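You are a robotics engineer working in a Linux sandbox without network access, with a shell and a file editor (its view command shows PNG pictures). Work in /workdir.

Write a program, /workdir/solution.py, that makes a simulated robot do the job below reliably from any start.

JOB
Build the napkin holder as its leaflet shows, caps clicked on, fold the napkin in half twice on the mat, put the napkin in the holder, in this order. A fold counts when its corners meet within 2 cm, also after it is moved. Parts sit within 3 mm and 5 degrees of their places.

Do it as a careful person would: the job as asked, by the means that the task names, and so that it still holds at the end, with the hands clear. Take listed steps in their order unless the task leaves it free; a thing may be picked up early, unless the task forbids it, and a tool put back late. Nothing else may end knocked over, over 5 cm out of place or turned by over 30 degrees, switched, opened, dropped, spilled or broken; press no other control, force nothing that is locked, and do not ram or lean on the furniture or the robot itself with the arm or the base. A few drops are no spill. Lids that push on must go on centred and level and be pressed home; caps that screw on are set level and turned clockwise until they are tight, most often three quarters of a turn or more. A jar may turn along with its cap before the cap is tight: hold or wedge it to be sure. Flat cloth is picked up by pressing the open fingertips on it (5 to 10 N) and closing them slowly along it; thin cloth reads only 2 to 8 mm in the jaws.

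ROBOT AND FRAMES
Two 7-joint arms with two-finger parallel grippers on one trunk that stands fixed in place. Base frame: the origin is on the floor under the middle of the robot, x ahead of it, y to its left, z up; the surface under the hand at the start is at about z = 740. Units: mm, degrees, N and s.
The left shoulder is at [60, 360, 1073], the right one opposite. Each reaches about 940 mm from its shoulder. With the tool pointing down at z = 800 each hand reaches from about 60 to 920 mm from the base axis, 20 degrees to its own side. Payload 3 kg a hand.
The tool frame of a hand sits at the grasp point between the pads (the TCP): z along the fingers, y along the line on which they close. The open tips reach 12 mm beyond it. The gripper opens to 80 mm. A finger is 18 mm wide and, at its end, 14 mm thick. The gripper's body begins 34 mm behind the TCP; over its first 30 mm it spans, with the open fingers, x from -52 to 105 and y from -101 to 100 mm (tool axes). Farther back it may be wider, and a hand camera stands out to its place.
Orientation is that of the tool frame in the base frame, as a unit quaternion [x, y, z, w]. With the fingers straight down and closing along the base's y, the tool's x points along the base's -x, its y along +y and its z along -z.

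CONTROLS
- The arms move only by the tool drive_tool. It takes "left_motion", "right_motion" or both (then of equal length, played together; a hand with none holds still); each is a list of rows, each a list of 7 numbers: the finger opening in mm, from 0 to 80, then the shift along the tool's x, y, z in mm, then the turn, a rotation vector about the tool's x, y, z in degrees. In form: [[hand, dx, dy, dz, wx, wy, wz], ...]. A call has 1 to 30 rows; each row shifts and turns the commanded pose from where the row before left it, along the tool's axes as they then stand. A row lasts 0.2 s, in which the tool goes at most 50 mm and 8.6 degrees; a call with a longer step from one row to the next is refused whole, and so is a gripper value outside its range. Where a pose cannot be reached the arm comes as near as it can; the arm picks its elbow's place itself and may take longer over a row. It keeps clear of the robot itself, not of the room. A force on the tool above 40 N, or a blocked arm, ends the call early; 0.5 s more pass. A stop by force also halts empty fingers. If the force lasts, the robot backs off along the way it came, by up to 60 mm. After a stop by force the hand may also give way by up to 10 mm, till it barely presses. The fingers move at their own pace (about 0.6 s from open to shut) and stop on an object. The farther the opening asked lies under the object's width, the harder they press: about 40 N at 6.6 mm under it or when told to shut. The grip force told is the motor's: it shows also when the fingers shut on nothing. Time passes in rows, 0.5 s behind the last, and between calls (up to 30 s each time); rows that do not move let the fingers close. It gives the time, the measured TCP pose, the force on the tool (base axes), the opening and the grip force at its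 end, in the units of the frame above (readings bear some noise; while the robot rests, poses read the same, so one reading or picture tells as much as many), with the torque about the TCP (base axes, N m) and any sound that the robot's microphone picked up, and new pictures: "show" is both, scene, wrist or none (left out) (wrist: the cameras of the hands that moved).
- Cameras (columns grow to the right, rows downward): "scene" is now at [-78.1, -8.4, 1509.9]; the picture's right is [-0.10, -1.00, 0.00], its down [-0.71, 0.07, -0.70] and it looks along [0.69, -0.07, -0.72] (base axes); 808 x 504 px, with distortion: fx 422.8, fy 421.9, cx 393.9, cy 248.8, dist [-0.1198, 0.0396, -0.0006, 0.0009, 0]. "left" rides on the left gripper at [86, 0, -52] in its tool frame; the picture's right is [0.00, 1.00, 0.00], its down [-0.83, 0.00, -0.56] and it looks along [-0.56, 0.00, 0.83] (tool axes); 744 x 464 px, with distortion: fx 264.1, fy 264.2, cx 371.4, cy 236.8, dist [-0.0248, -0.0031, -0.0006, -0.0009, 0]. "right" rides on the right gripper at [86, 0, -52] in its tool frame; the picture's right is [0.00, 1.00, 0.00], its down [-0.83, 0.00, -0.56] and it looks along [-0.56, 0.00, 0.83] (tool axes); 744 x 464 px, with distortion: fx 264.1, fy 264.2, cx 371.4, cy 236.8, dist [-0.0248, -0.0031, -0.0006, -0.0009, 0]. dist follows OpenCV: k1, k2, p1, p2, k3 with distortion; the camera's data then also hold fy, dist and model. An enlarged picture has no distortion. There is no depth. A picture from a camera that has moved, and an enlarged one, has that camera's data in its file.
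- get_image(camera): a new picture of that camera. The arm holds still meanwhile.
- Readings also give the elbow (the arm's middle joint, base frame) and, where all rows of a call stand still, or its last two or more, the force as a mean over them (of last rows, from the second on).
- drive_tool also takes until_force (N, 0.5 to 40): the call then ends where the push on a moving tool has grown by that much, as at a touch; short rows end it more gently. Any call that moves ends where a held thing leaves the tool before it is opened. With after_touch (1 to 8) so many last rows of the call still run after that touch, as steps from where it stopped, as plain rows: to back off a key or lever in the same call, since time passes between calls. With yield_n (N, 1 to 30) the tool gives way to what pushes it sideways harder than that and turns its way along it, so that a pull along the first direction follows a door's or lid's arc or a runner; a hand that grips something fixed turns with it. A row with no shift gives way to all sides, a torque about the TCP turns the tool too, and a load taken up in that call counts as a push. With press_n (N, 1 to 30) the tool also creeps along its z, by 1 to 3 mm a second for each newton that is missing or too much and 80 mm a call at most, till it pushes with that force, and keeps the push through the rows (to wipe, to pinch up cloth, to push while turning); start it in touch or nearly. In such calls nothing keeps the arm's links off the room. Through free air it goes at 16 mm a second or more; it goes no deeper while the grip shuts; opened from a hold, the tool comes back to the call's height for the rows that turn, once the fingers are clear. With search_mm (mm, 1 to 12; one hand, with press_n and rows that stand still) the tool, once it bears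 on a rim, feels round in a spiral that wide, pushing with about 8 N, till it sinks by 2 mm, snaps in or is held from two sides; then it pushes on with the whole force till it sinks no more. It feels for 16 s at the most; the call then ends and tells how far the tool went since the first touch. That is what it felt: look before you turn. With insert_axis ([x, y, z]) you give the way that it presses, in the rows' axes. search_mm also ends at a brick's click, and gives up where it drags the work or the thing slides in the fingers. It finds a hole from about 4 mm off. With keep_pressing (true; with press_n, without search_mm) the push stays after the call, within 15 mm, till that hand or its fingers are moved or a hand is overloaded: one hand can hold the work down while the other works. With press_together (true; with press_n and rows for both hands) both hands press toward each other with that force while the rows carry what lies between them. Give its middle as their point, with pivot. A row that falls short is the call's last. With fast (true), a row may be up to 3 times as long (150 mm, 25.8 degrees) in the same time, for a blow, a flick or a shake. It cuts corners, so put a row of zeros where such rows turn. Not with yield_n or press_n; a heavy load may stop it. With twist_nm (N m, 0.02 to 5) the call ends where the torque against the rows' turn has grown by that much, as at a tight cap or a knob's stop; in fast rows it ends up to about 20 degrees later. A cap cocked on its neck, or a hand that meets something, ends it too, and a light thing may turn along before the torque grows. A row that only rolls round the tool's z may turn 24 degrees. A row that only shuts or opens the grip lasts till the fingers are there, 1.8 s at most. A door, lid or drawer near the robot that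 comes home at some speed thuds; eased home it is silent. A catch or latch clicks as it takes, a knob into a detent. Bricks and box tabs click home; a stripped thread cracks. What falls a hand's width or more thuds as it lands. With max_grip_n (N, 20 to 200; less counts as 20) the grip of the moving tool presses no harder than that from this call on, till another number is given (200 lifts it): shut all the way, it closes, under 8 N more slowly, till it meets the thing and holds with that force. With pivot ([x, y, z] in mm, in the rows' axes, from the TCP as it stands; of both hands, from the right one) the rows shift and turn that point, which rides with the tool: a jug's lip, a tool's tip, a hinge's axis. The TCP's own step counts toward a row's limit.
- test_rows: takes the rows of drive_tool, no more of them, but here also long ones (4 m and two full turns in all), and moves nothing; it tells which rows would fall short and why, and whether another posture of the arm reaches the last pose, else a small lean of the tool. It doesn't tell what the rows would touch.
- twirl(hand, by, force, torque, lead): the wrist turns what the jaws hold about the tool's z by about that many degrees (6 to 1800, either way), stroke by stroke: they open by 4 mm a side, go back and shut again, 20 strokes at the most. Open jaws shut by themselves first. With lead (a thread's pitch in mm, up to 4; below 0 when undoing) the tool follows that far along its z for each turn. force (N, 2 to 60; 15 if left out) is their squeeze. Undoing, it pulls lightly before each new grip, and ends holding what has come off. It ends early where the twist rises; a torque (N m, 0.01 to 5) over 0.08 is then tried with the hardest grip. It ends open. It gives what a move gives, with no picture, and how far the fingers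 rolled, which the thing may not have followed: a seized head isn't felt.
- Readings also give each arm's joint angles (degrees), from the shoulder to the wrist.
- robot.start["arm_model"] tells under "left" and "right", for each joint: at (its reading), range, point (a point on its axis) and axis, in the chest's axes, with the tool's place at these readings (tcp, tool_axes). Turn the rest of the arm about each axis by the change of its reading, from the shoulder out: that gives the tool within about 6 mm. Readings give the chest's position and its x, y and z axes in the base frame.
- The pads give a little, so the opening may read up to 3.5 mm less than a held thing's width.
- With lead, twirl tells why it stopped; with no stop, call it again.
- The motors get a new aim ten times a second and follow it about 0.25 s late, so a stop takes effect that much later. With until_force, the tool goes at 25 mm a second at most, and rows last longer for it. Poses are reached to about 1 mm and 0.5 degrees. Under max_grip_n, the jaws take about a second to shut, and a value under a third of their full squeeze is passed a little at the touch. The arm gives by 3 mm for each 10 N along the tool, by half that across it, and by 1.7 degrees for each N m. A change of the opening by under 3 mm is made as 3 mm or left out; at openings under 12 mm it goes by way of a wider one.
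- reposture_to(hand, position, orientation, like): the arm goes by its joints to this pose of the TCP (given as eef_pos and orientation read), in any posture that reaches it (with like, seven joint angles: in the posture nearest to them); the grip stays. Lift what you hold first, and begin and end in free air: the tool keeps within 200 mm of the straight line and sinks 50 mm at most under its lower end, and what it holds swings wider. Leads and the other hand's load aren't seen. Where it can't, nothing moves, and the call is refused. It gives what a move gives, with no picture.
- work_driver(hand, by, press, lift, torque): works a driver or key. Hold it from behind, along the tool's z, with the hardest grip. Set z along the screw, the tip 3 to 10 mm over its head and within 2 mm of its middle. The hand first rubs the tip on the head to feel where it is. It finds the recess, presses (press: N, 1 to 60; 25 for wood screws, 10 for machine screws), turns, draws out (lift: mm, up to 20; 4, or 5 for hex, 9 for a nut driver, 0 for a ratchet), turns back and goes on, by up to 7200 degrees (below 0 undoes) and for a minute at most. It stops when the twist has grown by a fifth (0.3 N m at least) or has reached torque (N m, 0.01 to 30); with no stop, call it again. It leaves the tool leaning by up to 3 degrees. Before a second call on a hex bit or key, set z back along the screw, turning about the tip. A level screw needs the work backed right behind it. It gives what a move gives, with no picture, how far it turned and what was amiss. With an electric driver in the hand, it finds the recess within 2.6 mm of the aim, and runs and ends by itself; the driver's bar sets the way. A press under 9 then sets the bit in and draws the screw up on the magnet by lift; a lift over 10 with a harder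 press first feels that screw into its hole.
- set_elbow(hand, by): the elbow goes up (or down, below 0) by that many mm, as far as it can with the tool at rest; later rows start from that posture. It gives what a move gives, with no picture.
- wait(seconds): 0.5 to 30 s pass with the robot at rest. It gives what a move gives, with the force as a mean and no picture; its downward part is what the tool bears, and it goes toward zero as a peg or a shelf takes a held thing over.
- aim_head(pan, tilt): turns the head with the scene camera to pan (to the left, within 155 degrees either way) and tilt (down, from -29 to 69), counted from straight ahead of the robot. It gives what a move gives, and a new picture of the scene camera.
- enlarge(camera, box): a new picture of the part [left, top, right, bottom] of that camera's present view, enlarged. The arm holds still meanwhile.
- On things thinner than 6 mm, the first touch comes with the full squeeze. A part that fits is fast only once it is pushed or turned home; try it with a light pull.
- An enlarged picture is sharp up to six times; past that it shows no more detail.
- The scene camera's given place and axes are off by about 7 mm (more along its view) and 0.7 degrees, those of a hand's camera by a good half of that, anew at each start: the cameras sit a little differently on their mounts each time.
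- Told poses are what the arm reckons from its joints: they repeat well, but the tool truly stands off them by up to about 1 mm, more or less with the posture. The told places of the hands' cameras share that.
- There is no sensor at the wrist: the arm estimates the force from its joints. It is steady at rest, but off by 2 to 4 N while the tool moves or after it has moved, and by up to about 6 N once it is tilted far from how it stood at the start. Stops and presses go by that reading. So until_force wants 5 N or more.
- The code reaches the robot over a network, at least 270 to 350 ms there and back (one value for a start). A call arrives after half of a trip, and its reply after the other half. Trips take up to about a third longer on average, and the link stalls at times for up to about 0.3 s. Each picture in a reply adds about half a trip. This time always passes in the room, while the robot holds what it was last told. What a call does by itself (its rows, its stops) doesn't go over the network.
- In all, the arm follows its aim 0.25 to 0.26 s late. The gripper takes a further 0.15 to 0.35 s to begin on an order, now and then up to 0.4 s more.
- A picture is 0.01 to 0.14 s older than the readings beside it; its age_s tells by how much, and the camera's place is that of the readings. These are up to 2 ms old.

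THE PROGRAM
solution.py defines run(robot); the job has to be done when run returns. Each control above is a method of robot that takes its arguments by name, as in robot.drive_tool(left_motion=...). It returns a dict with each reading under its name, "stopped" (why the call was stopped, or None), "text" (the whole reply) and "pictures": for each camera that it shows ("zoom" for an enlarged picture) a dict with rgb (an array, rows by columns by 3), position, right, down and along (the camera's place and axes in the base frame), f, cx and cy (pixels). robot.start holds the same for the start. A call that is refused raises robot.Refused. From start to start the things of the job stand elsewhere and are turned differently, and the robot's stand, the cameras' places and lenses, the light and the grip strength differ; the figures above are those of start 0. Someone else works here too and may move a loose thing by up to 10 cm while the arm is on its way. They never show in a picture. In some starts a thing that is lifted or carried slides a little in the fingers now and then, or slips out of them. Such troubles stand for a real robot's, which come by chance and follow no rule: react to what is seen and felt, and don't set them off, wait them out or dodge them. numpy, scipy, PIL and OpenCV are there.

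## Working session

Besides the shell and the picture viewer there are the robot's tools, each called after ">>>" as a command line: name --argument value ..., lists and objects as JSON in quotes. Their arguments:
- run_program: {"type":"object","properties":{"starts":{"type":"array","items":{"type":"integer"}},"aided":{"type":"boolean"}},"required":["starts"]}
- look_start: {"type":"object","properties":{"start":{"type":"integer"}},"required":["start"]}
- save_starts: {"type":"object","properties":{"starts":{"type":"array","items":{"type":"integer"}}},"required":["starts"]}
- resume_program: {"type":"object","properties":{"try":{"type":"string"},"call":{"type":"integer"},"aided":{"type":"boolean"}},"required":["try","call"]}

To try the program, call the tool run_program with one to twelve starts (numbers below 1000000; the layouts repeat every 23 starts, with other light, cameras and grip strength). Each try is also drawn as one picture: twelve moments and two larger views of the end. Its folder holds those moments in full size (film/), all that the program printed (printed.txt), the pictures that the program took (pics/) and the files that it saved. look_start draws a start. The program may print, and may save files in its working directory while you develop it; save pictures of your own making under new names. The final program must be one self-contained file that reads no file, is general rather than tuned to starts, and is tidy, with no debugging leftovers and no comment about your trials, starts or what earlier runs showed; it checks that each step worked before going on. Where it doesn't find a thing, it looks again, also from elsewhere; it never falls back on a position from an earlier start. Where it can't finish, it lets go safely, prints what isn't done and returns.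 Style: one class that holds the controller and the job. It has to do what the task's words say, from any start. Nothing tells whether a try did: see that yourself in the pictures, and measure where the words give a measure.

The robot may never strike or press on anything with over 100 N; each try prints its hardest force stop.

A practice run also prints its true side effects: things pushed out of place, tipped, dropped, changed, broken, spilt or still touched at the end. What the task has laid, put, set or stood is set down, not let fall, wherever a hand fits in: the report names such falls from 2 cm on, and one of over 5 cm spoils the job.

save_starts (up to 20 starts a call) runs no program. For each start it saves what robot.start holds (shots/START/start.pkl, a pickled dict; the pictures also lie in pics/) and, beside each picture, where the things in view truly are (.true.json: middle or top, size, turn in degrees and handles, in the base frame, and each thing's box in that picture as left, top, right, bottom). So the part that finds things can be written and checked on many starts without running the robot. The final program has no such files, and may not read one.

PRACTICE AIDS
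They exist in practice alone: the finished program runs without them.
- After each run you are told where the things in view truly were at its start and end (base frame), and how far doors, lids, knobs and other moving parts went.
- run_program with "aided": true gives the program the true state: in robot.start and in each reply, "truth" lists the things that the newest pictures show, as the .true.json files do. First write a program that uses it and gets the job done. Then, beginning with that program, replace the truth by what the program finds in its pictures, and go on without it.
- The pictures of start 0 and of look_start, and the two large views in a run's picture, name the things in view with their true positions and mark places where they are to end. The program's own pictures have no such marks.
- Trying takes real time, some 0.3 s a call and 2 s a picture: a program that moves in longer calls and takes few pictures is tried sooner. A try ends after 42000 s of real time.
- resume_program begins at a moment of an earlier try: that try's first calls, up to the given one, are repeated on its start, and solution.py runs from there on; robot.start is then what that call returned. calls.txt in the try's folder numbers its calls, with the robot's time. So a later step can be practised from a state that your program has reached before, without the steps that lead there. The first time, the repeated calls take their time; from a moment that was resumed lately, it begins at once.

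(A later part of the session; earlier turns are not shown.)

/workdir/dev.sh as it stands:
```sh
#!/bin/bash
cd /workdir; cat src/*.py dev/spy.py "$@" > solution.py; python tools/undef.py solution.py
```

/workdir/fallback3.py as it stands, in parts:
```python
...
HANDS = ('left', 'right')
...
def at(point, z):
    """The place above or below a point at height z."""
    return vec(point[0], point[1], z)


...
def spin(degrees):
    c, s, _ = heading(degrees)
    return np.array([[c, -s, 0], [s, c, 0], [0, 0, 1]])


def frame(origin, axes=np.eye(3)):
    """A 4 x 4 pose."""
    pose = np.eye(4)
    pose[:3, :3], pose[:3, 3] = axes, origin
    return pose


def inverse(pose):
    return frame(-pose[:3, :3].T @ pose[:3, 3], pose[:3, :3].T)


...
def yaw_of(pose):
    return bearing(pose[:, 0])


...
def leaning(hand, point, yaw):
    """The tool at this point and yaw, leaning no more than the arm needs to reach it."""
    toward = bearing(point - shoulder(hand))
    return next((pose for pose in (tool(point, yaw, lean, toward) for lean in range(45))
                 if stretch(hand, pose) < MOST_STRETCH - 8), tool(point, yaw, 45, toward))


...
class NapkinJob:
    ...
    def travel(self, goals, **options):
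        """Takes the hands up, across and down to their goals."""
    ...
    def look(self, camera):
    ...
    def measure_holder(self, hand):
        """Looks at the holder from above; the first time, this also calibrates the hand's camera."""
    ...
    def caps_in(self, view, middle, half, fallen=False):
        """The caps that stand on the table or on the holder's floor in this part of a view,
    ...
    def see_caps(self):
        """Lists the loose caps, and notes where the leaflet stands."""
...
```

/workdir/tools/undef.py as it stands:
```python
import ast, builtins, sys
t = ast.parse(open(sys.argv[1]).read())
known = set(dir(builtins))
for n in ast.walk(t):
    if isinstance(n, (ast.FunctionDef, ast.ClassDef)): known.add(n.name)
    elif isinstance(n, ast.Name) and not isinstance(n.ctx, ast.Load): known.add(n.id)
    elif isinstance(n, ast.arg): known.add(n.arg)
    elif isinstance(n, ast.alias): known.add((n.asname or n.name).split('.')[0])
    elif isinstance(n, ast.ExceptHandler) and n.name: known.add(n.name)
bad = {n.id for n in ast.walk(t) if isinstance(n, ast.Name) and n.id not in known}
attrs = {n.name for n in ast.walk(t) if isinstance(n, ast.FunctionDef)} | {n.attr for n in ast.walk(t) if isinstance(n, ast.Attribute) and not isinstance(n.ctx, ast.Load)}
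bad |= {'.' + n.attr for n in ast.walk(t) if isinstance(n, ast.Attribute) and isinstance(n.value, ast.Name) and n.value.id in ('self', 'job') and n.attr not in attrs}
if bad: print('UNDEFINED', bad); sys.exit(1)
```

```bash
cd /workdir && python3 -c "
import cv2,numpy as np
names=['211','217','219','221','227','230','236','238','240']
ims=[cv2.imread(f'runs/264_start534/pics/{n}_right.png') for n in names]
for im,n in zip(ims,names): cv2.putText(im,n,(5,25),0,0.9,(0,255,255),2)
rows=[np.hstack(ims[i:i+3]) for i in (0,3,6)]
cv2.imwrite('/tmp/s534.png',cv2.resize(np.vstack(rows),None,fx=0.85,fy=0.85,interpolation=cv2.INTER_AREA))
"; cat dev/spy.py; cat src/28_arm.py
```

```text
# ---- development spy
import sys as _sys, pickle as _pickle, traceback as _tb, time as _time
np.set_printoptions(precision=2, suppress=True, linewidth=220)
_LOG = []; _JOB = []; _TXT = open('spy.txt', 'w')
def note(*a): print('#%d' % len(_LOG), *a, file=_TXT, flush=True)
class Spy:
    def __init__(s, r): s._r = r; s.start = r.start; s.Refused = r.Refused; s.truth = r.start.get('truth')
    def __getattr__(s, name):
        def f(**k):
            r = getattr(s._r, name)(**k)
            st = [fr.name for fr in _tb.extract_stack()[:-1] if fr.name not in ('call', '<genexpr>', '<lambda>', 'run', '<module>', 'persist')]
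            d = {a: b for a, b in r.items() if a != 'pictures'}
            d['cams'] = {c: {a: b for a, b in p.items() if a != 'rgb'} for c, p in (r.get('pictures') or {}).items()}
            d['state'] = _pickle.dumps({a: b for a, b in vars(_JOB[0]).items() if a not in ('robot', 'reading', 'dev') and not callable(b)})
            _LOG.append((name, k, d, st[-4:]))
            if r.get('truth'): s.truth = r['truth']
            hs = [h for h in HANDS if h + '_motion' in k or k.get('camera') == h]
            o = ' '.join('%s=%s' % (a, b) for a, b in k.items() if 'motion' not in a and a != 'insert_axis')
            note('>'.join([x for x in st if x not in ('drive', 'move', 'look', 'hold_still')][-2:]), o, *['%s %s w%.1f F%s' % (h[0], r[h + '_eef_pos'], r[h + '_width'], np.round(r[h + '_contact_force']).astype(int).tolist()) for h in hs if h + '_eef_pos' in r], *(['STOP', r['stopped']] if r.get('stopped') else []), *(['HEARD', r['heard']] if r.get('heard') else []))
            return r
        return f
_track = track
def track(view, outline, pose, spans, tilt=0.0):
    P, sup = _track(view, outline, pose, spans, tilt)
    caller = _sys._getframe(1).f_code.co_name
    if caller not in ('caps_in', 'see_panels'):
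        e = inverse(pose) @ P; note('   track', caller, 'sup %.2f' % sup, 'step', np.r_[e[:3, 3], rotvec_of(e[:3, :3])])
    return P, sup
_Trouble_init = Trouble.__init__
def _ti(self, *a): Exception.__init__(self, *a); note('   TROUBLE', *a)
Trouble.__init__ = _ti
def run(robot):
    job = NapkinJob(Spy(robot)); _pickle.dump({a: b for a, b in robot.start.items() if a != 'pictures'}, open('start.pkl', 'wb'))
    _JOB.append(job)
    try:
        (main if 'main' in globals() else NapkinJob.run)(job)
    except Exception:
        print(_tb.format_exc()[-900:])
    _pickle.dump(_LOG, open('log.pkl', 'wb'))
    print('calls', len(_LOG), 'time %.0f' % job.reading['time'])
def restore(job, run, call):
    L = _pickle.load(open('/workdir/runs/%s/log.pkl' % run, 'rb')); vars(job).update(_pickle.loads(L[call - 1][2]['state']))
def things(job, name): return [t for t in job.robot.truth if t['name'] == name and 'centre' in t]
def my_start():
    import os, re
    try: return int(re.search(r'start(\d+)', os.getcwd()).group(1))
    except Exception: return -1


# ---------------------------------------------------------------- the arms

def shoulder(hand):
    return vec(60, 360 * SIDE[hand], 1073)


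def stretch(hand, pose):
    """The distance from the shoulder to the wrist joint with the tool at this pose."""
    fingers = pose[:3, 2]
    back = shoulder(hand) - pose[:3, 3] + 207 * fingers
    return norm(back - 88 * unit(back - (back @ fingers) * fingers))


def twist(hand, pose):
    """How far the wrist's last joint is from the middle of its range at this pose."""
    return wrap(SIDE[hand] * (yaw_and_lean(pose)[0] - bearing(pose[:3, 3] - shoulder(hand))) + 45)


def strain(hand, pose):
    """A cost that grows as the arm nears its limits."""
    length, turned = stretch(hand, pose), abs(twist(hand, pose))
    if length > MOST_STRETCH or turned > MOST_TWIST:
        return np.inf
    return (max(0, length - 660, 320 - length) / 12) ** 2 + (max(0, turned - 100) / 20) ** 2 + length / 500


def within_reach(hand, pose):
    """The pose, drawn in toward the shoulder as far as needed."""
    while stretch(hand, pose) > MOST_STRETCH - 15:
        pose = shifted(pose, 5 * unit(at(shoulder(hand) - pose[:3, 3], 0)))
    return pose


def leaning(hand, point, yaw):
    """The tool at this point and yaw, leaning no more than the arm needs to reach it."""
    toward = bearing(point - shoulder(hand))
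    return next((pose for pose in (tool(point, yaw, lean, toward) for lean in range(45))
                 if stretch(hand, pose) < MOST_STRETCH - 8), tool(point, yaw, 45, toward))


def way_point(hand, pose):
    """A pose as seven numbers that can be blended: position, yaw within the wrist's range, lean."""
    yaw = bearing(pose[:3, 3] - shoulder(hand)) + SIDE[hand] * (twist(hand, pose) - 45)
    return np.r_[pose[:3, 3], yaw, yaw_and_lean(pose)[1]]


def motion_rows(points, openings):
    """The rows of drive_tool that lead through these way points."""
    poses = [frame(p[:3], turn(p[4:]) @ spin(p[3]) @ DOWN) for p in points]
    steps = [inverse(a) @ b for a, b in zip(poses, poses[1:])]
    return [np.r_[opening, step[:3, 3], rotvec_of(step[:3, :3])].tolist() for opening, step in zip(openings, steps)]


def misfit(one, other):
    """Distance and angle between two poses."""
    step = inverse(one) @ other
    return norm(step[:3, 3]), norm(rotvec_of(step[:3, :3]))


def surface_points(boxes):
    points = [np.zeros((0, 3))]
    for middle, half in boxes:
        axes = [np.linspace(-h, h, 2 + int(h / 4)) for h in half]
        grid = np.stack(np.meshgrid(*axes), -1).reshape(-1, 3)
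        points.append(apply(middle, grid[(np.abs(grid) > half - 1e-6).any(1)]))
    return np.concatenate(points)


@functools.lru_cache(maxsize=None)
def room_around_hand(opening):
    """The distance to the hand on a 4 mm grid in the tool's frame, and where that grid begins."""
    grid = np.stack(np.mgrid[-80:133:4, -128:129:4, -260:41:4], -1)
    return distance_to_boxes(hand_boxes(opening), grid.reshape(-1, 3)).reshape(grid.shape[:3]), grid[0, 0, 0]


def crowding(pose, opening, obstacles):
    """A cost that grows as the hand at this pose nears the obstacles."""
    distances, origin = room_around_hand(opening)
    room = ndimage.map_coordinates(distances, ((apply(inverse(pose), obstacles) - origin) / 4).T, order=1, cval=99).min(initial=99)
    return np.inf if room < 2 else (max(0, 14 - room) / 3) ** 2


def cheapest(options, extra_cost, enough=12):
    """Of (cost, option) pairs, the one that costs least with its extra cost. That is only worked out
    where it can matter, and only till there are enough workable options."""
    best = (np.inf, None)
    for cost, option in sorted(options, key=lambda pair: pair[0]):
        if cost >= best[0] or not enough:
            break
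        cost += extra_cost(option)
        enough -= cost < np.inf
        best = min(best, (cost, option), key=lambda pair: pair[0])
    return best


def hand_pair(grip, half, height, ahead=0.0, roll=0.0):
    """The tools on either side of a frame on the table, with their cameras outward and their fingertips swung ahead
    by `roll` degrees. One that has to lean for its reach stands higher."""
    poses = {}
    for hand in HANDS:
        pose = leaning(hand, apply(grip, (ahead, SIDE[hand] * half, height)), yaw_of(grip) - 90 * SIDE[hand])
        lift = 0.4 * norm(yaw_and_lean(pose)[1]) * (height < 50)
        poses[hand] = frame(pose[:3, 3] + (0, 0, lift), turn(-roll * grip[:3, 1]) @ pose[:3, :3])
    return poses


def pair_distance(grip, half, ahead=0.0):
    """How far from its shoulder the farther hand of such a pair is."""
    return max(norm((apply(grip, (ahead, SIDE[hand] * half, 0)) - shoulder(hand))[:2]) for hand in HANDS)


def arms_cost(poses):
    """A cost that grows as the wrists and forearms, taken as discs seen from above, near each other."""
    along, inward, radii = vec((0, 0, 50), (-88, 0, 55), (-88, 85, 45), (-200, 70, 40), (-300, 0, 60)).T
    discs = []
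    for hand, pose in poses.items():
        flange = at(pose[:3, 3] - 207 * pose[:3, 2], 0)
        forearm = frame(flange, spin(bearing(flange - shoulder(hand)) - SIDE[hand] * 20))
        discs.append(apply(forearm, np.c_[along, -SIDE[hand] * inward, 0 * along]))
    room = (norm(discs[0][:, None] - discs[1]) - radii[:, None] - radii).min()
    return np.inf if room < 0 else (max(0, 30 - room) / 8) ** 2


def pair_cost(poses, opening, obstacles):
    return arms_cost(poses) + sum(crowding(pose, opening, obstacles) + strain(hand, pose) / 10 + (norm(yaw_and_lean(pose)[1]) / 12) ** 2
                                  for hand, pose in poses.items())


def path_cost(release, way, path, half, obstacles):
    """The cost of the worst station as a pair of hands lays the napkin down and opens."""
    return max(pair_cost(hand_pair(release, half, height, way * ahead), 4 if ahead > 0 else 12, obstacles) for ahead, height in path)


def cloth_outline(release, way, half, far=SPAN[1]):
    """About where the napkin lies once it is released."""
    corners = ((SPAN[0], -1), (far, -1), (far, 1), (SPAN[0], 1))
    return apply(release, [(way * ahead, way * side * (half + HOLDING[1]), 0) for ahead, side in corners])
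```

View /tmp/s534.png

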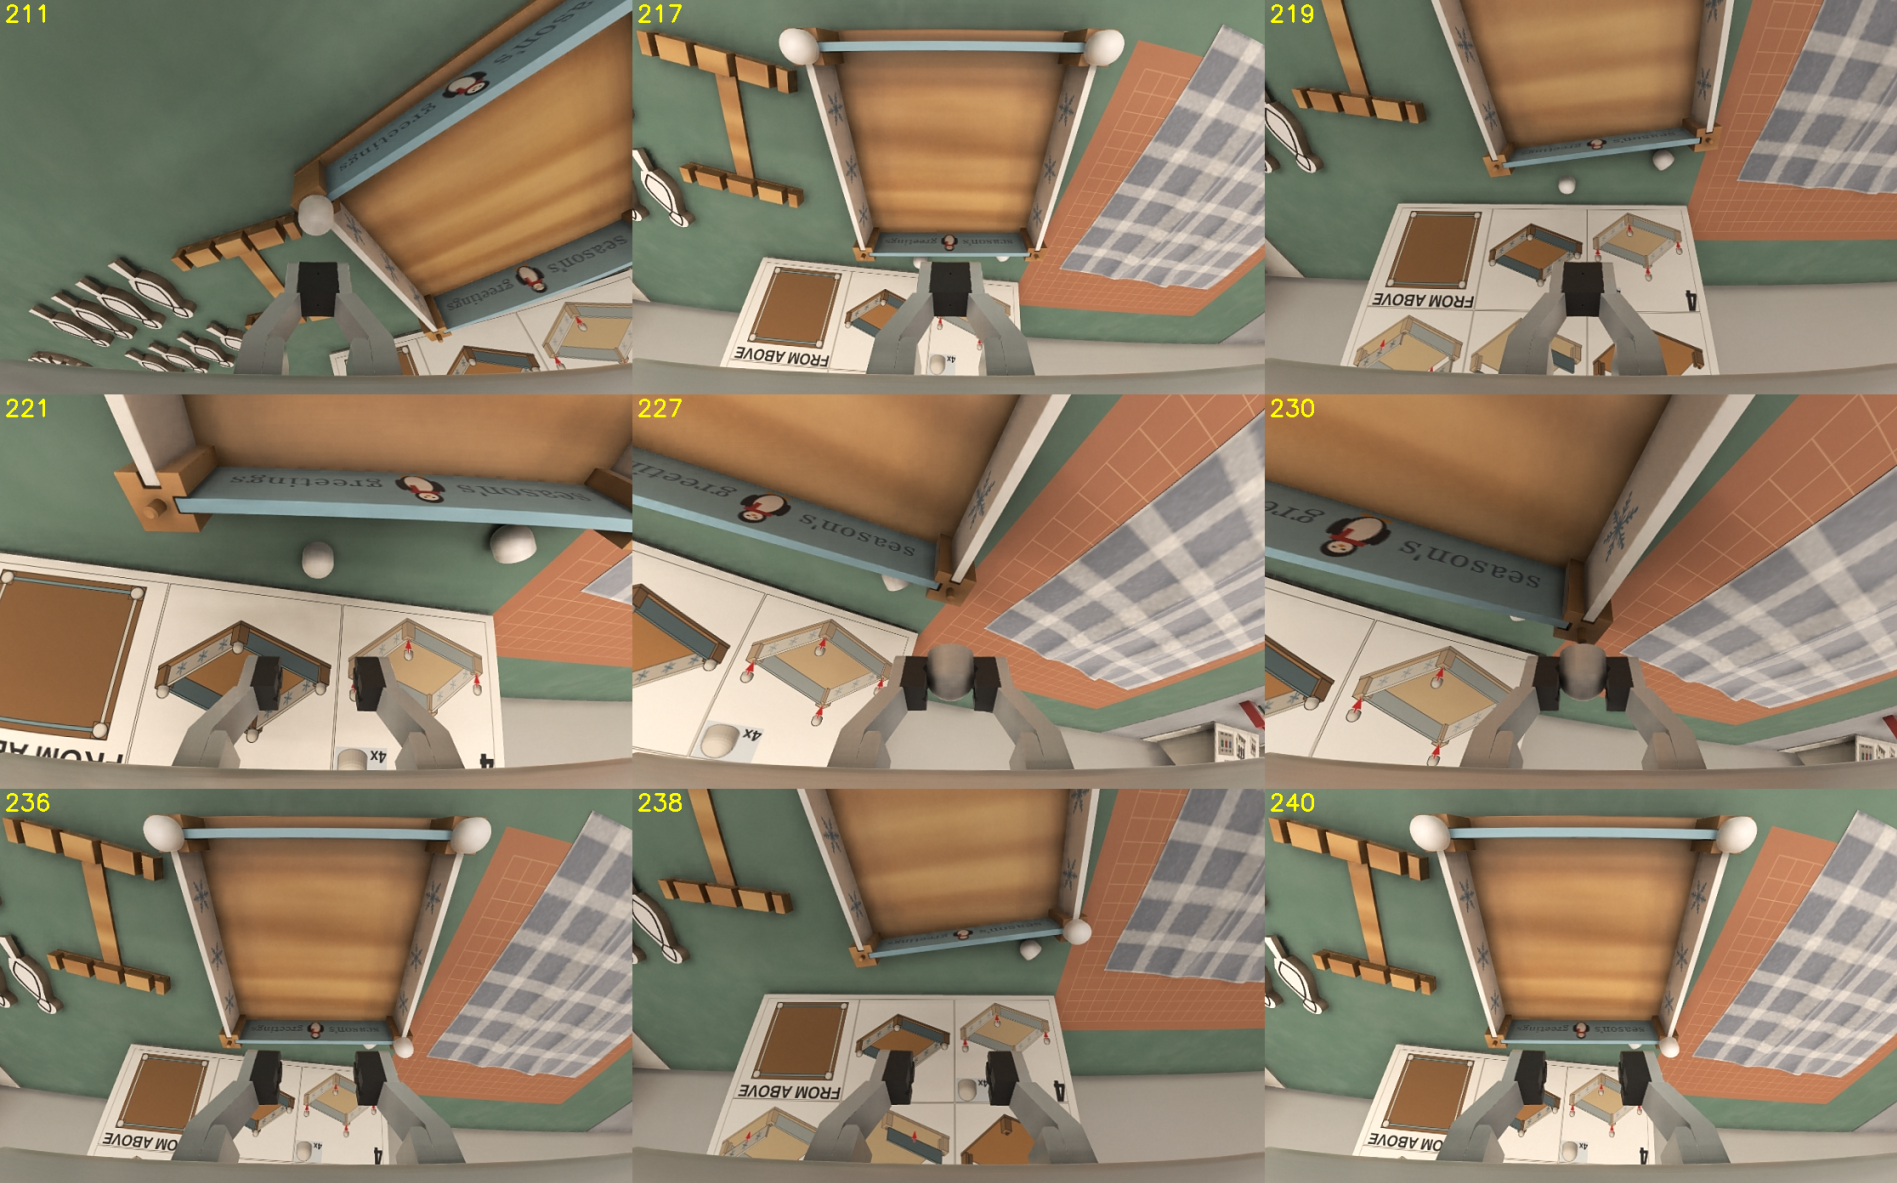

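```bash
cd /workdir && python3 -c "
import cv2,numpy as np
names=['019','133','139','168','170','178','180','182','192']
ims=[cv2.imread(f'runs/264_start534/pics/{n}_'+('left' if n=='139' else 'right')+'.png') for n in names]
for im,n in zip(ims,names): cv2.putText(im,n,(5,25),0,0.9,(0,255,255),2)
rows=[np.hstack(ims[i:i+3]) for i in (0,3,6)]
cv2.imwrite('/tmp/s534.png',cv2.resize(np.vstack(rows),None,fx=0.75,fy=0.75,interpolation=cv2.INTER_AREA))
"; cat tools/rd.py; cat src/27_find.py | sed -n 1,400p | grep -n "^def "; cat runs/264_start534/pics/238_right.json
```

```text
from replay import *
def readings(L):
    R=[];cur={}
    for l in L: cur=dict(cur,**l[2]); R.append(cur)
    return R
def job_at(d,n,g=None):
    """A job with the state and readings after call n."""
    g=g or source(); L=load_log(d); job=g['NapkinJob'](Fake(d,0)); vars(job).update(pickle.loads(L[n-1][2]['state']))
    for k in range(n): job.reading.update(L[k][2])
    return job,g,L
5:def bar_kernel(length, width, yaw, step, offset=(0, 0), radius=None):
13:def smooth(image, kernel):
17:def find_square(places, within, around, side, yaws, least):
29:def find_holder(view):
36:def find_mat(view):
43:def napkin_plan(view, middle, half, ground=TABLE):
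51:def sides_of(corners):
55:def has_sides(corners, short, long):
60:def find_napkin(view, middle, half):
83:def napkin_lies_at(view, corners):
94:def cloth_at(view, place, xs, ys):
101:def edge_offset(view, place, reach):
110:def grain_runs_along_x(view, holder):
117:def find_panels(view, colour, middle, half):
143:def coloured_volumes(views, colour, middle):
157:def find_fallen_panel(views, colour, middle):
182:def scarf_is_low(views, middle):
190:def find_caps(view, middle, half):
203:def find_leaflet(view, beyond):
220:def panel_colour(view, pose):
229:def stands_out_white(view, pose):
{"position": [661.1, -103.5, 1001.1], "right": [0.0013, 1.0, -0.0004], "down": [0.8291, -0.0009, 0.5591], "along": [0.5591, -0.001, -0.8291], "f": 264.1, "cx": 371.4, "cy": 236.8, "fy": 264.2, "dist": [-0.0248, -0.0031, -0.0006, -0.0009, 0], "model": "radial", "age_s": 0.038}
```

View /tmp/s534.png

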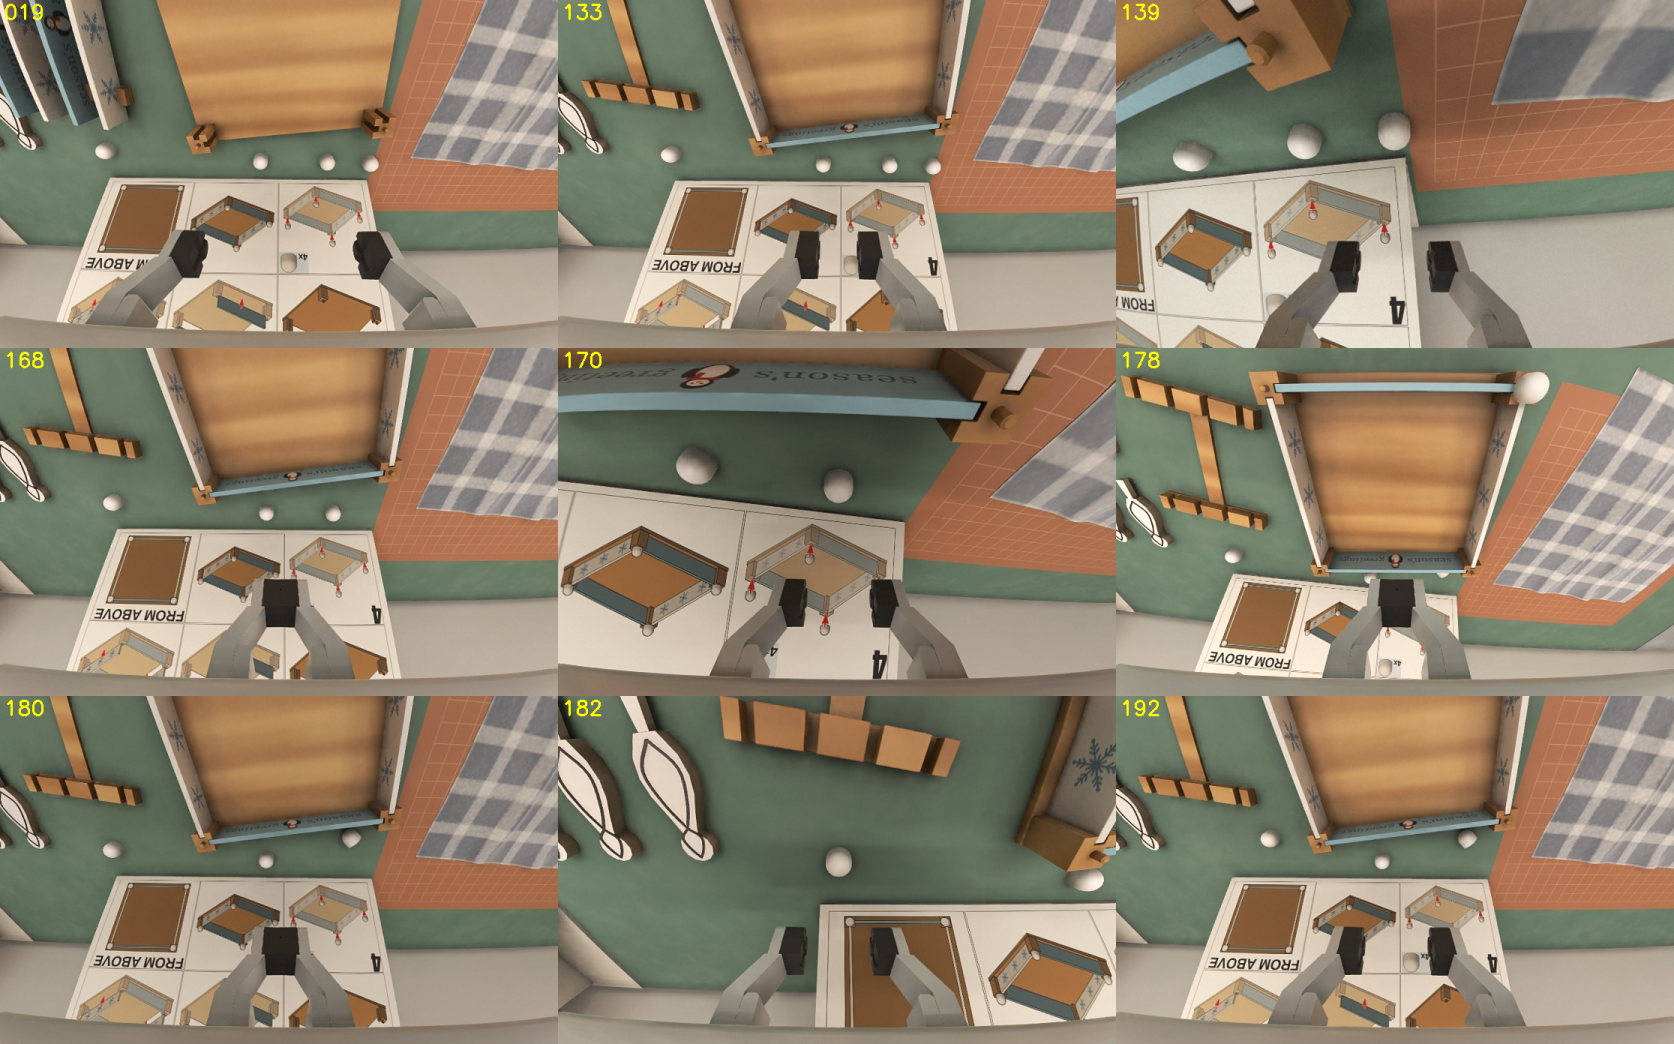

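```bash
cd /workdir && cat tools/replay.py; cat src/34_napkin.py src/39_run.py
```

```text
"""Replays a logged run through the present src; stops at call `upto`. Use: job, g = replay(dir, upto)"""
import sys, glob, pickle, os, numpy as np, cv2
sys.path.insert(0,'/workdir/tools')
from data import sheet
from PIL import Image
def rundir(s):
    s=str(s); return s if '/' in s else sorted(glob.glob(f'/workdir/runs/*_start{s}'))[-1]
def load_log(d):
    d=rundir(d); L=pickle.load(open(d+'/log.pkl','rb'))
    files=[f for f in sorted(glob.glob(d+'/pics/*.png'), key=lambda f:(int(os.path.basename(f).split('_')[0]),f)) if not os.path.basename(f).startswith('000')]
    i=max(0,len(files)-sum(len(l[2]['cams']) for l in L))
    for name,k,r,st in L:
        for c in sorted(r['cams']):
            r['cams'][c]['file']=files[i] if i<len(files) else None; i+=1
    return L
class Done(BaseException): pass
class Fake:
    class Refused(Exception): pass
    def __init__(s,d,upto):
        s.L=load_log(d); s.i=0; s.upto=upto or len(s.L); s.start=pickle.load(open(rundir(d)+'/start.pkl','rb'))
    def __getattr__(s,name):
        def f(**k):
            if s.i>=s.upto: s.next=(name,k); raise Done()
            n,kk,r,st=s.L[s.i]
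            if n!=name: print('diverged at',s.i+1,n,name); raise Done()
            s.i+=1; r=dict(r); r['pictures']={c:dict(p,rgb=np.array(Image.open(p['file']).convert('RGB'))) for c,p in r['cams'].items()}
            return r
        return f
def source():
    g={}; exec(compile(''.join(open(f).read() for f in sorted(glob.glob('/workdir/src/*.py'))),'src','exec'),g); return g
def replay(d,upto=None,g=None):
    g=g or source(); job=g['NapkinJob'](Fake(d,upto)); look=job.look; job.seen=[]
    def keep(c): v=look(c); job.seen=job.seen[-3:]+[v]; return v
    job.look=keep
    try: job.run()
    except Done: pass
    return job,g
def pic(d,n,L=None):
    L=L or load_log(d)
    while not L[n-1][2]['cams']: n-=1
    return np.array(Image.open(list(L[n-1][2]['cams'].values())[0]['file']).convert('RGB'))
def truth(r,name): return [t for t in r.get('truth') or [] if t['name']==name and 'centre' in t]
def show(d,ns,cols=2,scale=1.0,crop=None):
    L=load_log(d); ims=[pic(d,n,L) for n in ns]
    if crop: ims=[i[crop[1]:crop[3],crop[0]:crop[2]] for i in ims]
    sheet(ims,'/workdir/v/a.png',cols,scale,list(ns))
def view_at(job,g,L,n):
    """The view of logged call n, with the job's present calibration."""
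    class R:
        def get_image(s,camera): return {'pictures':{camera:dict(L[n-1][2]['cams'][camera],rgb=pic(None,n,L))}}
    for k in range(n): job.reading.update(L[k][2])
    keep=job.robot; job.robot=R(); v=g['NapkinJob'].look(job,L[n-1][1]['camera']); job.robot=keep; return v
def draw(g,v,outline,pose,scale=2,img=None,col=(255,0,0)):
    if img is None:
        img=v['rgb'].copy(); img[v['covered']>0.5]=img[v['covered']>0.5]*0.7+np.array([0,0,70]); img=cv2.resize(img,None,fx=scale,fy=scale,interpolation=cv2.INTER_CUBIC)
    pts,pix,_,_,_=g['edge_profiles'](v,outline,g['inverse'](v['camera'])@pose,2)
    for u in pix: cv2.circle(img,tuple(np.round(((u+0.5)*scale-0.5)*16).astype(int)),14,col,-1,cv2.LINE_AA,4)
    return img
np.set_printoptions(precision=2,suppress=True,linewidth=220)

    # ------------------------------------------------------------ the napkin

    def see_napkin(self):
        """Measures the napkin's corners from above, and the first time also the mat.
        If the head doesn't see it, the hand looks beside the holder."""
        for attempt in range(2):
            if self.napkin is None or attempt:
                spotted = (find_napkin(masked(view, grown(self.built_boxes(), 15)), (600, 200), (340, 480)) for view in self.overviews())
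                self.napkin = next((found[0] for found in spotted if found), self.napkin)
            middle = self.holder[:3, 3] + (100, 360, 0) if self.napkin is None else self.napkin.mean(0)
            for view in self.views('left', middle - (40, 0, 0), heights=(1070,)):
                self.holder_has_moved(view)
                view = masked(view, grown(self.built_boxes(), 3))
                self.mat = find_mat(view) if self.mat is None else self.mat
                found = find_napkin(view, middle[:2], 330)
                if found and self.mat is not None:
                    self.napkin = found[0]
                    return found[1]
        raise Trouble("the napkin isn't found")

    def sheets(self):
        """For each way to face the napkin: a frame in its middle with y along a mid line, and its half sizes."""
        for k in range(4):
            a, b, c, d = np.roll(self.napkin, k, 0)
            along, across = (b + c - a - d) / 2, (c + d - a - b) / 2
            yield frame(self.napkin.mean(0), spin(bearing(across) - 90)), norm(along) / 2, norm(across) / 2

    def insets_on(self, sheet, insets):
        """How far inside the sheet's sides each hand takes it."""
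        return {hand: insets[0] if SIDE[hand] * sheet[:3, 1] @ self.open_side > 0.7 else insets[1] for hand in HANDS}

    def grip_on(self, sheet, width, insets=HOLDING):
        """The frame between the hands on the sheet's y axis, and half their distance."""
        left, right = (width - inset for inset in self.insets_on(sheet, insets).values())
        return sheet @ frame((0, (left - right) / 2, 0)), (left + right) / 2

    def draw(self, sheet):
        """The motion by which a folded napkin is drawn toward its closed side while it is pinched."""
        return frame(-DRAW * np.sign(sheet[:3, 1] @ self.open_side) * sheet[:3, 1])

    def room_for_cloth(self, outline):
        """How far an outline on the table keeps from the holder and from the table's rim."""
        points = (outline + (np.roll(outline, -1, 0) - outline) * np.linspace(0, 1, 7)[:-1, None, None]).reshape(-1, 3)
        holder = np.abs(apply(inverse(self.holder), points)[:, :2]).max(1).min() - BASE_HALF
        return min(holder, outline[:, 0].min() - TABLE_FRONT, self.mat[1, 3] + MAT_HALF + 100 - outline[:, 1].max())

    def plan_press(self, hand, spots, motions, obstacles):
        """The cost and pose for a hand to press on one of these spots, the first being best, and follow the motions."""
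        options = []
        for (rank, spot), lean, yaw in itertools.product(enumerate(spots), (0, 10, 20, 28), range(-180, 180, 30)):
            pose = tool(at(spot, TABLE + 14 + 0.4 * lean), yaw, lean, bearing(spot - shoulder(hand)))
            effort = max(strain(hand, motion @ pose) for motion in (motions[0], motions[-1]))
            options.append((rank + lean / 5 + effort / 5 + abs(twist(hand, motions[len(motions) // 2] @ pose)) / 100, pose))
        return cheapest(options, lambda pose: max(crowding(motion @ pose, 20, obstacles) + strain(hand, motion @ pose) / 50
                                                  for motion in motions), enough=4)

    def plan_pinch(self):
        """Where to pinch the next crease, and how to slide the napkin first if the hands can't get at it.
        Returns one of the sheets, and the hands' ways for sliding or None."""
        obstacles, options = self.obstacles(), []
        room = min(self.room_for_cloth(self.napkin), 12) - 2
        for sheet, length, width in self.sheets():
            for angle in range(-100, 101, 10):
                yaw = wrap(yaw_of(sheet) + angle)
                if width > 1.5 * length or abs(yaw) > 45:
                    continue
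                for dx, dy in itertools.product(range(-300, 61, 20), range(-120, 121, 20)):
                    distance = pair_distance(frame(sheet[:3, 3] + (dx, dy, 0), spin(yaw)), width - HOLDING[1])
                    effort = 3 + abs(angle) / 15 + np.hypot(dx, dy) / 60 + (max(0, distance - 735) / 15) ** 2
                    if distance < (765 if any((angle, dx, dy)) else 785):
                        options.append(((yaw / 25) ** 2 + effort * any((angle, dx, dy)),
                                        dict(sheet=sheet, length=length, width=width, angle=angle, shift=vec(dx, dy, 0))))

        def extra_cost(option):
            sheet, length, width = option['sheet'], option['length'], option['width']
            motions = slide(sheet[:3, 3], option['shift'], option['angle'])
            grip, half = self.grip_on(sheet, width)
            drawn = motions[-1] @ self.draw(sheet)
            if any(self.room_for_cloth(apply(motion, self.napkin)) < room for motion in (drawn, *motions)):
                return np.inf
            cost = max(pair_cost(hand_pair(motion @ grip, half, height), 50, obstacles) for motion, height in ((motions[-1], 13), (drawn, 18)))
            if cost == np.inf or not (option['angle'] or option['shift'].any()):
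                return cost
            option['ways'] = {}
            for hand in HANDS:
                if self.folds:
                    end = np.sign(sheet[1, 0]) * SIDE[hand]
                    spots = [(end * (length - inset), 0, 0) for inset in (30, 55)]
                else:
                    spots = [(back - length, SIDE[hand] * (width - inset), 0) for back in (25, 65) for inset in (25, 55, 85)]
                effort, pose = self.plan_press(hand, apply(sheet, spots), motions, obstacles)
                if pose is None:
                    return np.inf
                cost, option['ways'][hand] = cost + effort, [motion @ pose for motion in motions]
            return cost + max(arms_cost(dict(zip(HANDS, poses))) for poses in zip(*option['ways'].values()))

        _, option = cheapest(options, extra_cost, enough=6)
        if option is None:
            corner, middle = min(self.napkin, key=lambda corner: corner[0]), self.napkin.mean(0)
            motions = slide(middle, vec(min(380 - corner[0], -20), np.clip(self.mat[1, 3] + 30 - middle[1], -80, 80), 0), 0)
            _, pose = self.plan_press('left', [corner + 40 * unit(middle - corner)], motions, obstacles)
            if pose is None or corner[0] < 340:
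                raise Trouble("the hands can't get at the napkin")
            return None, {'left': [motion @ pose for motion in motions]}
        return (option['sheet'], option['length'], option['width']), option.get('ways')

    def hover_over_napkin(self, poses, opening):
        """Brings the hands over these poses. Returns whether the napkin still lies where it was measured."""
        self.grip = dict.fromkeys(HANDS, float(opening))
        if len(poses) > 1:
            apart = poses['left'][:3, 3] - poses['right'][:3, 3]
            spread = unit(apart) * max(0, 150 - norm(apart) / 2)
            self.travel({hand: within_reach(hand, raised(shifted(pose, SIDE[hand] * spread), TRAVEL)) for hand, pose in poses.items()})
            for hand in HANDS:
                self.swing_elbow(hand, 50)
            self.move({hand: [raised(pose, HOVER + 15)] for hand, pose in poses.items()})
        else:
            self.travel({hand: raised(pose, HOVER + 15) for hand, pose in poses.items()})
        others = {hand: moved_boxes(self.pose(other), hand_boxes(opening)) for hand, other in zip(HANDS, HANDS[::-1])}
        return all(napkin_lies_at(masked(self.look(hand), grown(self.built_boxes() + others[hand], 5)), self.napkin) for hand in poses)

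    def drag(self, ways):
        """Slides the napkin with the fingertips pressed on it."""
        if not self.hover_over_napkin({hand: way[0] for hand, way in ways.items()}, 20):
            return
        self.move({hand: [shifted(way[0], (0, 0, 25)), shifted(way[0], (0, 0, 3))] for hand, way in ways.items()}, step=20)
        self.hold_still(ways, 5, press_n=4)
        self.drive({hand: [raised(pose, self.pose(hand)[2, 3]) for pose in way[1:]] for hand, way in ways.items()}, step=20, press_n=4)
        motion = ways['left'][-1] @ inverse(ways['left'][0])
        self.napkin = apply(motion, self.napkin)
        self.crease, self.open_side = motion[:3, :3] @ self.crease, motion[:3, :3] @ self.open_side
        self.rise(HANDS, 860)

    def plan_stow(self, half):
        """Where to release the napkin in the holder, to which side of the hands it is to lie, and their path."""
        obstacles, options = self.obstacles(above=TABLE + FLOOR + 9), []
        square = frame(at(self.holder[:3, 3], TABLE + FLOOR), spin(wrap(yaw_of(self.holder), 90)))
        for way, aside, lowest in itertools.product((1, -1), range(-8, 9, 4), range(16, 53, 4)):
            release = square @ frame((-way * 70, aside, 0))
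            path = [(ahead, max(height, lowest)) for ahead, height in HOLDER_PATH]
            options.append((lowest + (max(0, pair_distance(release, half) - 740) / 15) ** 2, (release, way, path)))
        _, option = cheapest(options, lambda option: path_cost(*option, half, obstacles), enough=40)
        if option is None:
            raise Trouble("the hands can't reach into the holder")
        return option

    def plan_lay(self, half):
        """Where on the mat to release the folded napkin, and to which side of the hands it is to lie."""
        obstacles, options = self.obstacles(), []
        for way, yaw in itertools.product((1, -1), range(-50, 51, 10)):
            later = (yaw / 30) ** 2 + 100 * (way < 0) if self.folds else ((abs(yaw) - 25) / 9) ** 2 + 100 * (way > 0)
            for x, y in itertools.product(range(-130, 131, 10), repeat=2):
                release = frame(apply(self.mat, (x, y, 0)), spin(yaw)) @ frame((-way * sum(SPAN) / 2, 0, 0))
                overhang = np.abs(apply(inverse(self.mat), cloth_outline(release, way, half))[:, :2]).max() - MAT_HALF
                distance = pair_distance(release, half)
                if overhang < 25 and (distance < 790 or not self.folds):
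                    cost = (max(0, overhang + 8) / 6) ** 2 + (max(0, distance - 740) / 15) ** 2 + distance / 200
                    cost += (max(0, pair_distance(release, half, way * MAT_PATH[0][0]) - 760) / 40) ** 2
                    options.append((later + cost, (release, way)))

        def extra_cost(option):
            room = self.room_for_cloth(cloth_outline(*option, half, MAT_PATH[0][0]))
            if room < 12:
                return np.inf
            return path_cost(*option, MAT_PATH, half, obstacles) + (max(0, 45 - room) / 6) ** 2

        _, option = cheapest(options, extra_cost, enough=30)
        if option is None:
            raise Trouble('there is no room on the mat')
        return option

    def move_pair(self, stations, half, hands=HANDS, roll=0.0, **options):
        """Takes the hands through stations of (frame on the table, ahead, height)."""
        pairs = [hand_pair(grip, half, height, ahead, roll) for grip, ahead, height in stations]
        self.move({hand: [pair[hand] for pair in pairs] for hand in hands}, **options)

    def fit_to_edges(self, grip, half, insets, ends, trust=False):
        """Corrects the hands' places by a close look from each at the napkin's side under the fingers and at its
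        ends, which should lie so far ahead. With `trust`, half of these edges may be unclear."""
        self.move_pair([(grip, 0, 50)], half, step=20)
        places = []
        for hand, inset in self.insets_on(grip, insets).items():
            view, place = masked(self.look(hand), grown(self.built_boxes(), 2)), grip @ frame((0, SIDE[hand] * half, 0))
            sides = [edge_offset(view, place @ frame((-np.sign(end) * 29, SIDE[hand] * inset, 0), spin(90 * SIDE[hand])), 19) for end in ends]
            beyond = [edge_offset(view, place @ frame((end, SIDE[hand] * (inset - 26), 0), spin(180 * (end < 0))), 18) for end in ends]
            if (sides + beyond).count(None) > trust * len(ends):
                raise Trouble("the napkin's edge isn't where it was")
            ahead = np.mean([np.sign(end) * offset for end, offset in zip(ends, beyond)]) if None not in beyond else 0
            places.append(apply(place, (ahead, SIDE[hand] * min(side or 0 for side in sides), 0)))
        left, right = places
        return frame((left + right) / 2, spin(bearing(left - right) - 90)), norm(left - right) / 2

    def press_on(self, grip, half):
        self.move_pair([(grip, 0, 20)], half, step=20, tolerance=2.5)
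        self.move_pair([(grip, 0, 16)], half, step=5, tolerance=2.5)
        self.hold_still(HANDS, 4, press_n=7, keep_pressing=True)

    def gather(self, hands, *openings):
        """Moves the jaws slowly to these openings in turn while the fingertips press on the cloth."""
        for opening in openings:
            for _ in range(3):
                ramps = {hand: np.linspace(self.grip[hand], opening, 1 + max(1, round(abs(self.grip[hand] - opening) / 4.2))) for hand in hands}
                count = max(map(len, ramps.values()))
                rows = {hand + '_motion': [[float(w)] + [0] * 6 for w in np.pad(ramp, (2, count + 1 - len(ramp)), 'edge')] for hand, ramp in ramps.items()}
                stopped = self.call('drive_tool', **rows, press_n=7, keep_pressing=True)['stopped']
                self.grip.update({hand: float(np.clip(self.width(hand), opening, 80) if stopped else opening) for hand in hands})
                if not stopped:
                    break
            else:
                raise Trouble("the jaws don't gather the cloth")

    def pinch_one_layer(self, grip, half):
        """Raises a ridge along the open napkin's mid line with both hands, takes it and tries the hold by a short lift."""
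        self.press_on(grip, half)
        self.gather(HANDS, 26, 0)
        if min(map(self.width, HANDS)) > 1:
            self.move_pair([(grip, 0, 45)], half, step=8)
            if all(map(self.holds_cloth, HANDS)):
                return grip, half
            self.press_on(grip, half)
        self.gather(HANDS, 50)
        self.misses += 1
        raise Trouble("the jaws don't hold the napkin")

    def pinch_two_layers(self, grip, half, insets):
        """Raises a ridge along the folded napkin's mid line. Fingertips gather both layers only on its closed side.
        When the napkin is drawn by that side, its halves swing in, and both layers arch up on the open side too.
        The other jaws come down on that arch from above, which lays the upper layer close to the lower."""
        hold, spread = self.grip_on(grip, half, np.subtract(HOLDING, insets))
        leader, follower = sorted(HANDS, key=lambda hand: SIDE[hand] * grip[:3, 1] @ self.open_side)
        self.press_on(grip, half)
        self.gather([leader], 26, 16)
        self.move_pair([(grip, 0, 24)], half, [leader], step=8)
        self.set_grip([leader], 30)
        if self.clamp([leader], hold, spread, self.holds_cloth):
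            self.move_pair([(hold, 0, 22)], spread, step=6)
            hold, self.napkin = self.draw(grip) @ hold, apply(self.draw(grip), self.napkin)
            self.move_pair([(hold, 0, 22)], spread, step=8)
            self.move_pair([(hold, 0, 42)], spread, [follower], step=8)
            self.set_grip(HANDS, 32)
            if self.clamp(HANDS, hold, spread, self.holds_four_layers):
                return hold, spread + TAUT
        self.press_on(hold, spread)
        self.gather(HANDS, 72)
        self.misses += 1
        raise Trouble("the ridge doesn't hold all the layers")

    def clamp(self, hands, grip, half, holds, roll=0.0):
        """Lowers the open jaws round a ridge or crease, clear of the table, shuts them slowly on its faces and
        lifts it a little. Returns whether they hold it as they should and keep it; if not, they open again."""
        wide = int(self.grip[hands[0]])
        self.move_pair([(grip, 0, 23 + abs(roll) / 4)], half, hands, roll, step=8)
        self.move_pair([(grip, 0, 18)], half, hands, roll, step=4)
        rows = [[opening] + [0] * 6 for opening in (*range(wide - 6, 11, -6), 2, 2, 2)]
        self.call('drive_tool', **{hand + '_motion': rows for hand in hands})
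        self.grip.update(dict.fromkeys(hands, 2.0))
        taken = {hand: self.width(hand) for hand in hands}
        if all(map(holds, hands)):
            self.move_pair([(grip, 0, 36)], half, hands, step=8)
            if all(holds(hand) and self.width(hand) > taken[hand] - 0.9 for hand in hands):
                return True
            self.move_pair([(grip, 0, 21)], half, hands, roll, step=4)
        self.set_grip(hands, wide)
        return False

    def holds_four_layers(self, hand):
        """Whether the jaws read four layers. On the closed side, which they may squeeze flat, none can be missing."""
        on_open_side = self.pose(hand)[:3, 0] @ self.open_side > 0
        return self.holds_cloth(hand) and 3 * on_open_side < self.width(hand) < 7

    def holds_cloth(self, hand):
        return self.grip[hand] < 3 and self.width(hand) > 1 and self.reading[hand + '_finger_force'] > 1.2

    def take_crease(self):
        """Takes the last crease, which bulges up from the mat, with both hands.
        If there is room, they are rolled so that the outer fingers scoop it up."""
        self.see_napkin()
        sheet, length, width = max((s for s in self.sheets() if s[0][0, 0] > 0), key=lambda s: abs(s[0][:3, 0] @ self.crease))
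        way = -np.sign(sheet[:3, 0] @ self.crease)
        grip, half = self.grip_on(sheet @ frame((-way * (length - CREASE_DEPTH), 0, 0)), width)
        rolls = [roll for roll in (12 * way, 6 * way, 0) if pair_cost(hand_pair(grip, half, 16, roll=roll), 32, self.obstacles()) < np.inf]
        if not rolls:
            raise Trouble("the hands can't get at the crease")
        in_place = self.hover_over_napkin(hand_pair(grip, half, 0), 32)
        grip, half = self.fit_to_edges(grip, half, HOLDING, [-way * CREASE_DEPTH], trust=in_place)
        for _ in range(2):
            if self.clamp(HANDS, grip, half, self.holds_four_layers if self.folds == 2 else self.holds_cloth, rolls[0]):
                return grip, half + TAUT
        raise Trouble("the jaws don't hold all the layers")

    def carry_cloth(self, grip, half, goal, height):
        """Lifts the held napkin till it hangs free, and carries it over to this frame on the table."""
        if self.pose('left')[2, 3] < TABLE + 110:
            self.move_pair([(grip, 0, 110), (grip, 0, height)], half, step=15, tolerance=6)
        motions = slide(grip[:3, 3], at(goal[:3, 3] - grip[:3, 3], 0), wrap(yaw_of(goal) - yaw_of(grip)))
        self.move_pair([(motion @ grip, 0, height) for motion in motions[1:]], half, step=18)
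        self.open_side = motions[-1][:3, :3] @ self.open_side

    def lay_cloth(self, half, release, way, path):
        """Lays the hanging napkin down along the path, opens the jaws and lifts the hands."""
        stations = [(release, way * ahead, height) for ahead, height in path]
        self.move_pair(stations[:1], half, step=18)
        self.hold_still(HANDS, 3)
        if not all(map(self.holds_cloth, HANDS)):
            raise Trouble('the napkin has slipped from the jaws')
        self.move_pair([station for station in stations[1:] if abs(station[1]) > 25], half, step=12)
        self.move_pair([station for station in stations[1:] if abs(station[1]) <= 25], half, step=6)
        self.set_grip(HANDS, 12)
        self.move_pair([(release, 0, path[-1][1] + 24)], half, step=5, opening=30)
        self.napkin, self.crease = cloth_outline(release, way, half), -way * release[:3, 0]
        self.rise(HANDS, 870)

    def lay_on_mat(self, grip, half, release, way):
        self.carry_cloth(grip, half, release @ frame((way * MAT_PATH[0][0], 0, 0)), 205)
        self.lay_cloth(half, release, way, MAT_PATH)

    def fold(self):
        """Lifts the napkin by its mid line and lays it down doubled. After a miss, it tries nearer the edges."""
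        insets = vec(*GATHERING[self.folds]) / (1 + self.misses % 2)
        for _ in range(6):
            self.see_napkin()
            chosen, ways = self.plan_pinch()
            if ways:
                self.drag(ways)
                continue
            sheet, length, width = chosen
            if self.hover_over_napkin(hand_pair(*self.grip_on(sheet, width, insets), 0), 50):
                break
        else:
            raise Trouble("the napkin can't be brought within reach")
        release, way = self.plan_lay(self.grip_on(sheet, width)[1])
        grip, half = self.fit_to_edges(*self.grip_on(sheet, width, insets), insets, (-length, length), trust=True)
        grip, half = self.pinch_two_layers(grip, half, insets) if self.folds else self.pinch_one_layer(grip, half)
        self.lay_on_mat(grip, half, release, way)
        self.folds, self.misses = self.folds + 1, 0
        if self.folds == 1:
            self.open_side = -self.crease

    def lies_folded(self):
        """Whether the napkin's outline is a clean rectangle of the size that its folds should give it."""
        return self.see_napkin() > 0.85 and has_sides(self.napkin, NAPKIN / 2, NAPKIN / self.folds)

    def lay_again(self):
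        """Lifts an untidy fold by its crease, which lets the layers hang straight, and lays it on the mat anew."""
        grip, half = self.take_crease()
        self.lay_on_mat(grip, half, *self.plan_lay(half))

    def lies_in_holder(self, view):
        """Whether this view shows a square of cloth within the holder's walls, as large as the folded napkin with its bulge."""
        places, cloth, _ = napkin_plan(masked(view, grown(self.built_boxes()[1:], 3)), self.holder[:2, 3], 220, TABLE + FLOOR)
        spots, side = np.float32(apply(inverse(self.holder), places[cloth])[:, :2]), NAPKIN / 2 + 6
        return cloth.any() and np.abs(spots).max() < POST_AT and has_sides(cv2.boxPoints(cv2.minAreaRect(spots)), side, side)

    def stow(self):
        """Takes the folded napkin by its last crease and lays it into the holder."""
        self.measure_holder('right')
        grip, half = self.take_crease()
        for _ in range(4):
            release, way, path = self.plan_stow(half)
            start = raised(release @ frame((way * path[0][0], 0, 0)), TABLE)
            self.carry_cloth(grip, half, start, 255)
            grip = start
            if not any(self.holder_has_moved(self.look(hand)) for hand in HANDS):
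                break
        self.lay_cloth(half, release, way, path)
        self.stowed = any(map(self.lies_in_holder, self.views('right', self.holder[:3, 3], heights=(1000,))))
        if not self.stowed:
            raise Trouble("the napkin doesn't lie in the holder")

    def fold_and_stow(self):
        for folds in (1, 2):
            self.persist(self.fold, lambda: self.folds == folds, 10)
            self.persist(self.lay_again, self.lies_folded, 3)
            self.tidy_folds = folds
        self.persist(self.stow, lambda: self.stowed, 4)

    # ------------------------------------------------------------ the whole job

    def left_to_do(self):
        counts = ((4 - len(self.seated), 'panel(s) to slot in'), (4 - len(self.clicked), 'cap(s) to click on'),
                  (2 - self.tidy_folds, 'fold(s) to make'), (1 - self.stowed, 'napkin to lay in the holder'))
        return ', '.join(f'{count} {what}' for count, what in counts if count)

    def run(self):
        try:
            self.persist(self.survey, lambda: len(self.mount) == 2, 3)
            self.build()
            self.fold_and_stow()
        except (Trouble, self.robot.Refused) as trouble:
            print(trouble)
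        try:
            self.free_hands()
            self.park(*HANDS)
        except (Trouble, self.robot.Refused) as trouble:
            print(trouble)
        print(f'Not done: {self.left_to_do()}.' if self.left_to_do() else 'Done.')


def run(robot):
    NapkinJob(robot).run()
```

```bash
cd /workdir && cat > dev/v1.py <<'EOF'
def main(job):
    job.seated = {0, 1, 2, 3}; job.holder = frame((643, -104, 740), spin(8)); job.capped = {0, 1, 2}; job.clicked = set(job.capped)
    for hand in HANDS: job.measure_holder(hand)
    job.see_caps()
    print(job.holder[:3, 3], yaw_of(job.holder), [c[:3, 3] for c in job.loose_caps], job.leaflet[:3, 3], yaw_of(job.leaflet))
    c = job.loose_caps[0]
    job.grip['right'] = 34.0
    job.travel({'right': leaning('right', at(c[:3, 3], 850), 0)})
    v = job.look('right')
    for cap in job.caps_in(v, c[:2, 3], 30, fallen=True): print(cap, inverse(job.holder) @ cap)
EOF
./dev.sh dev/v1.py
```

```text
(no output)
```

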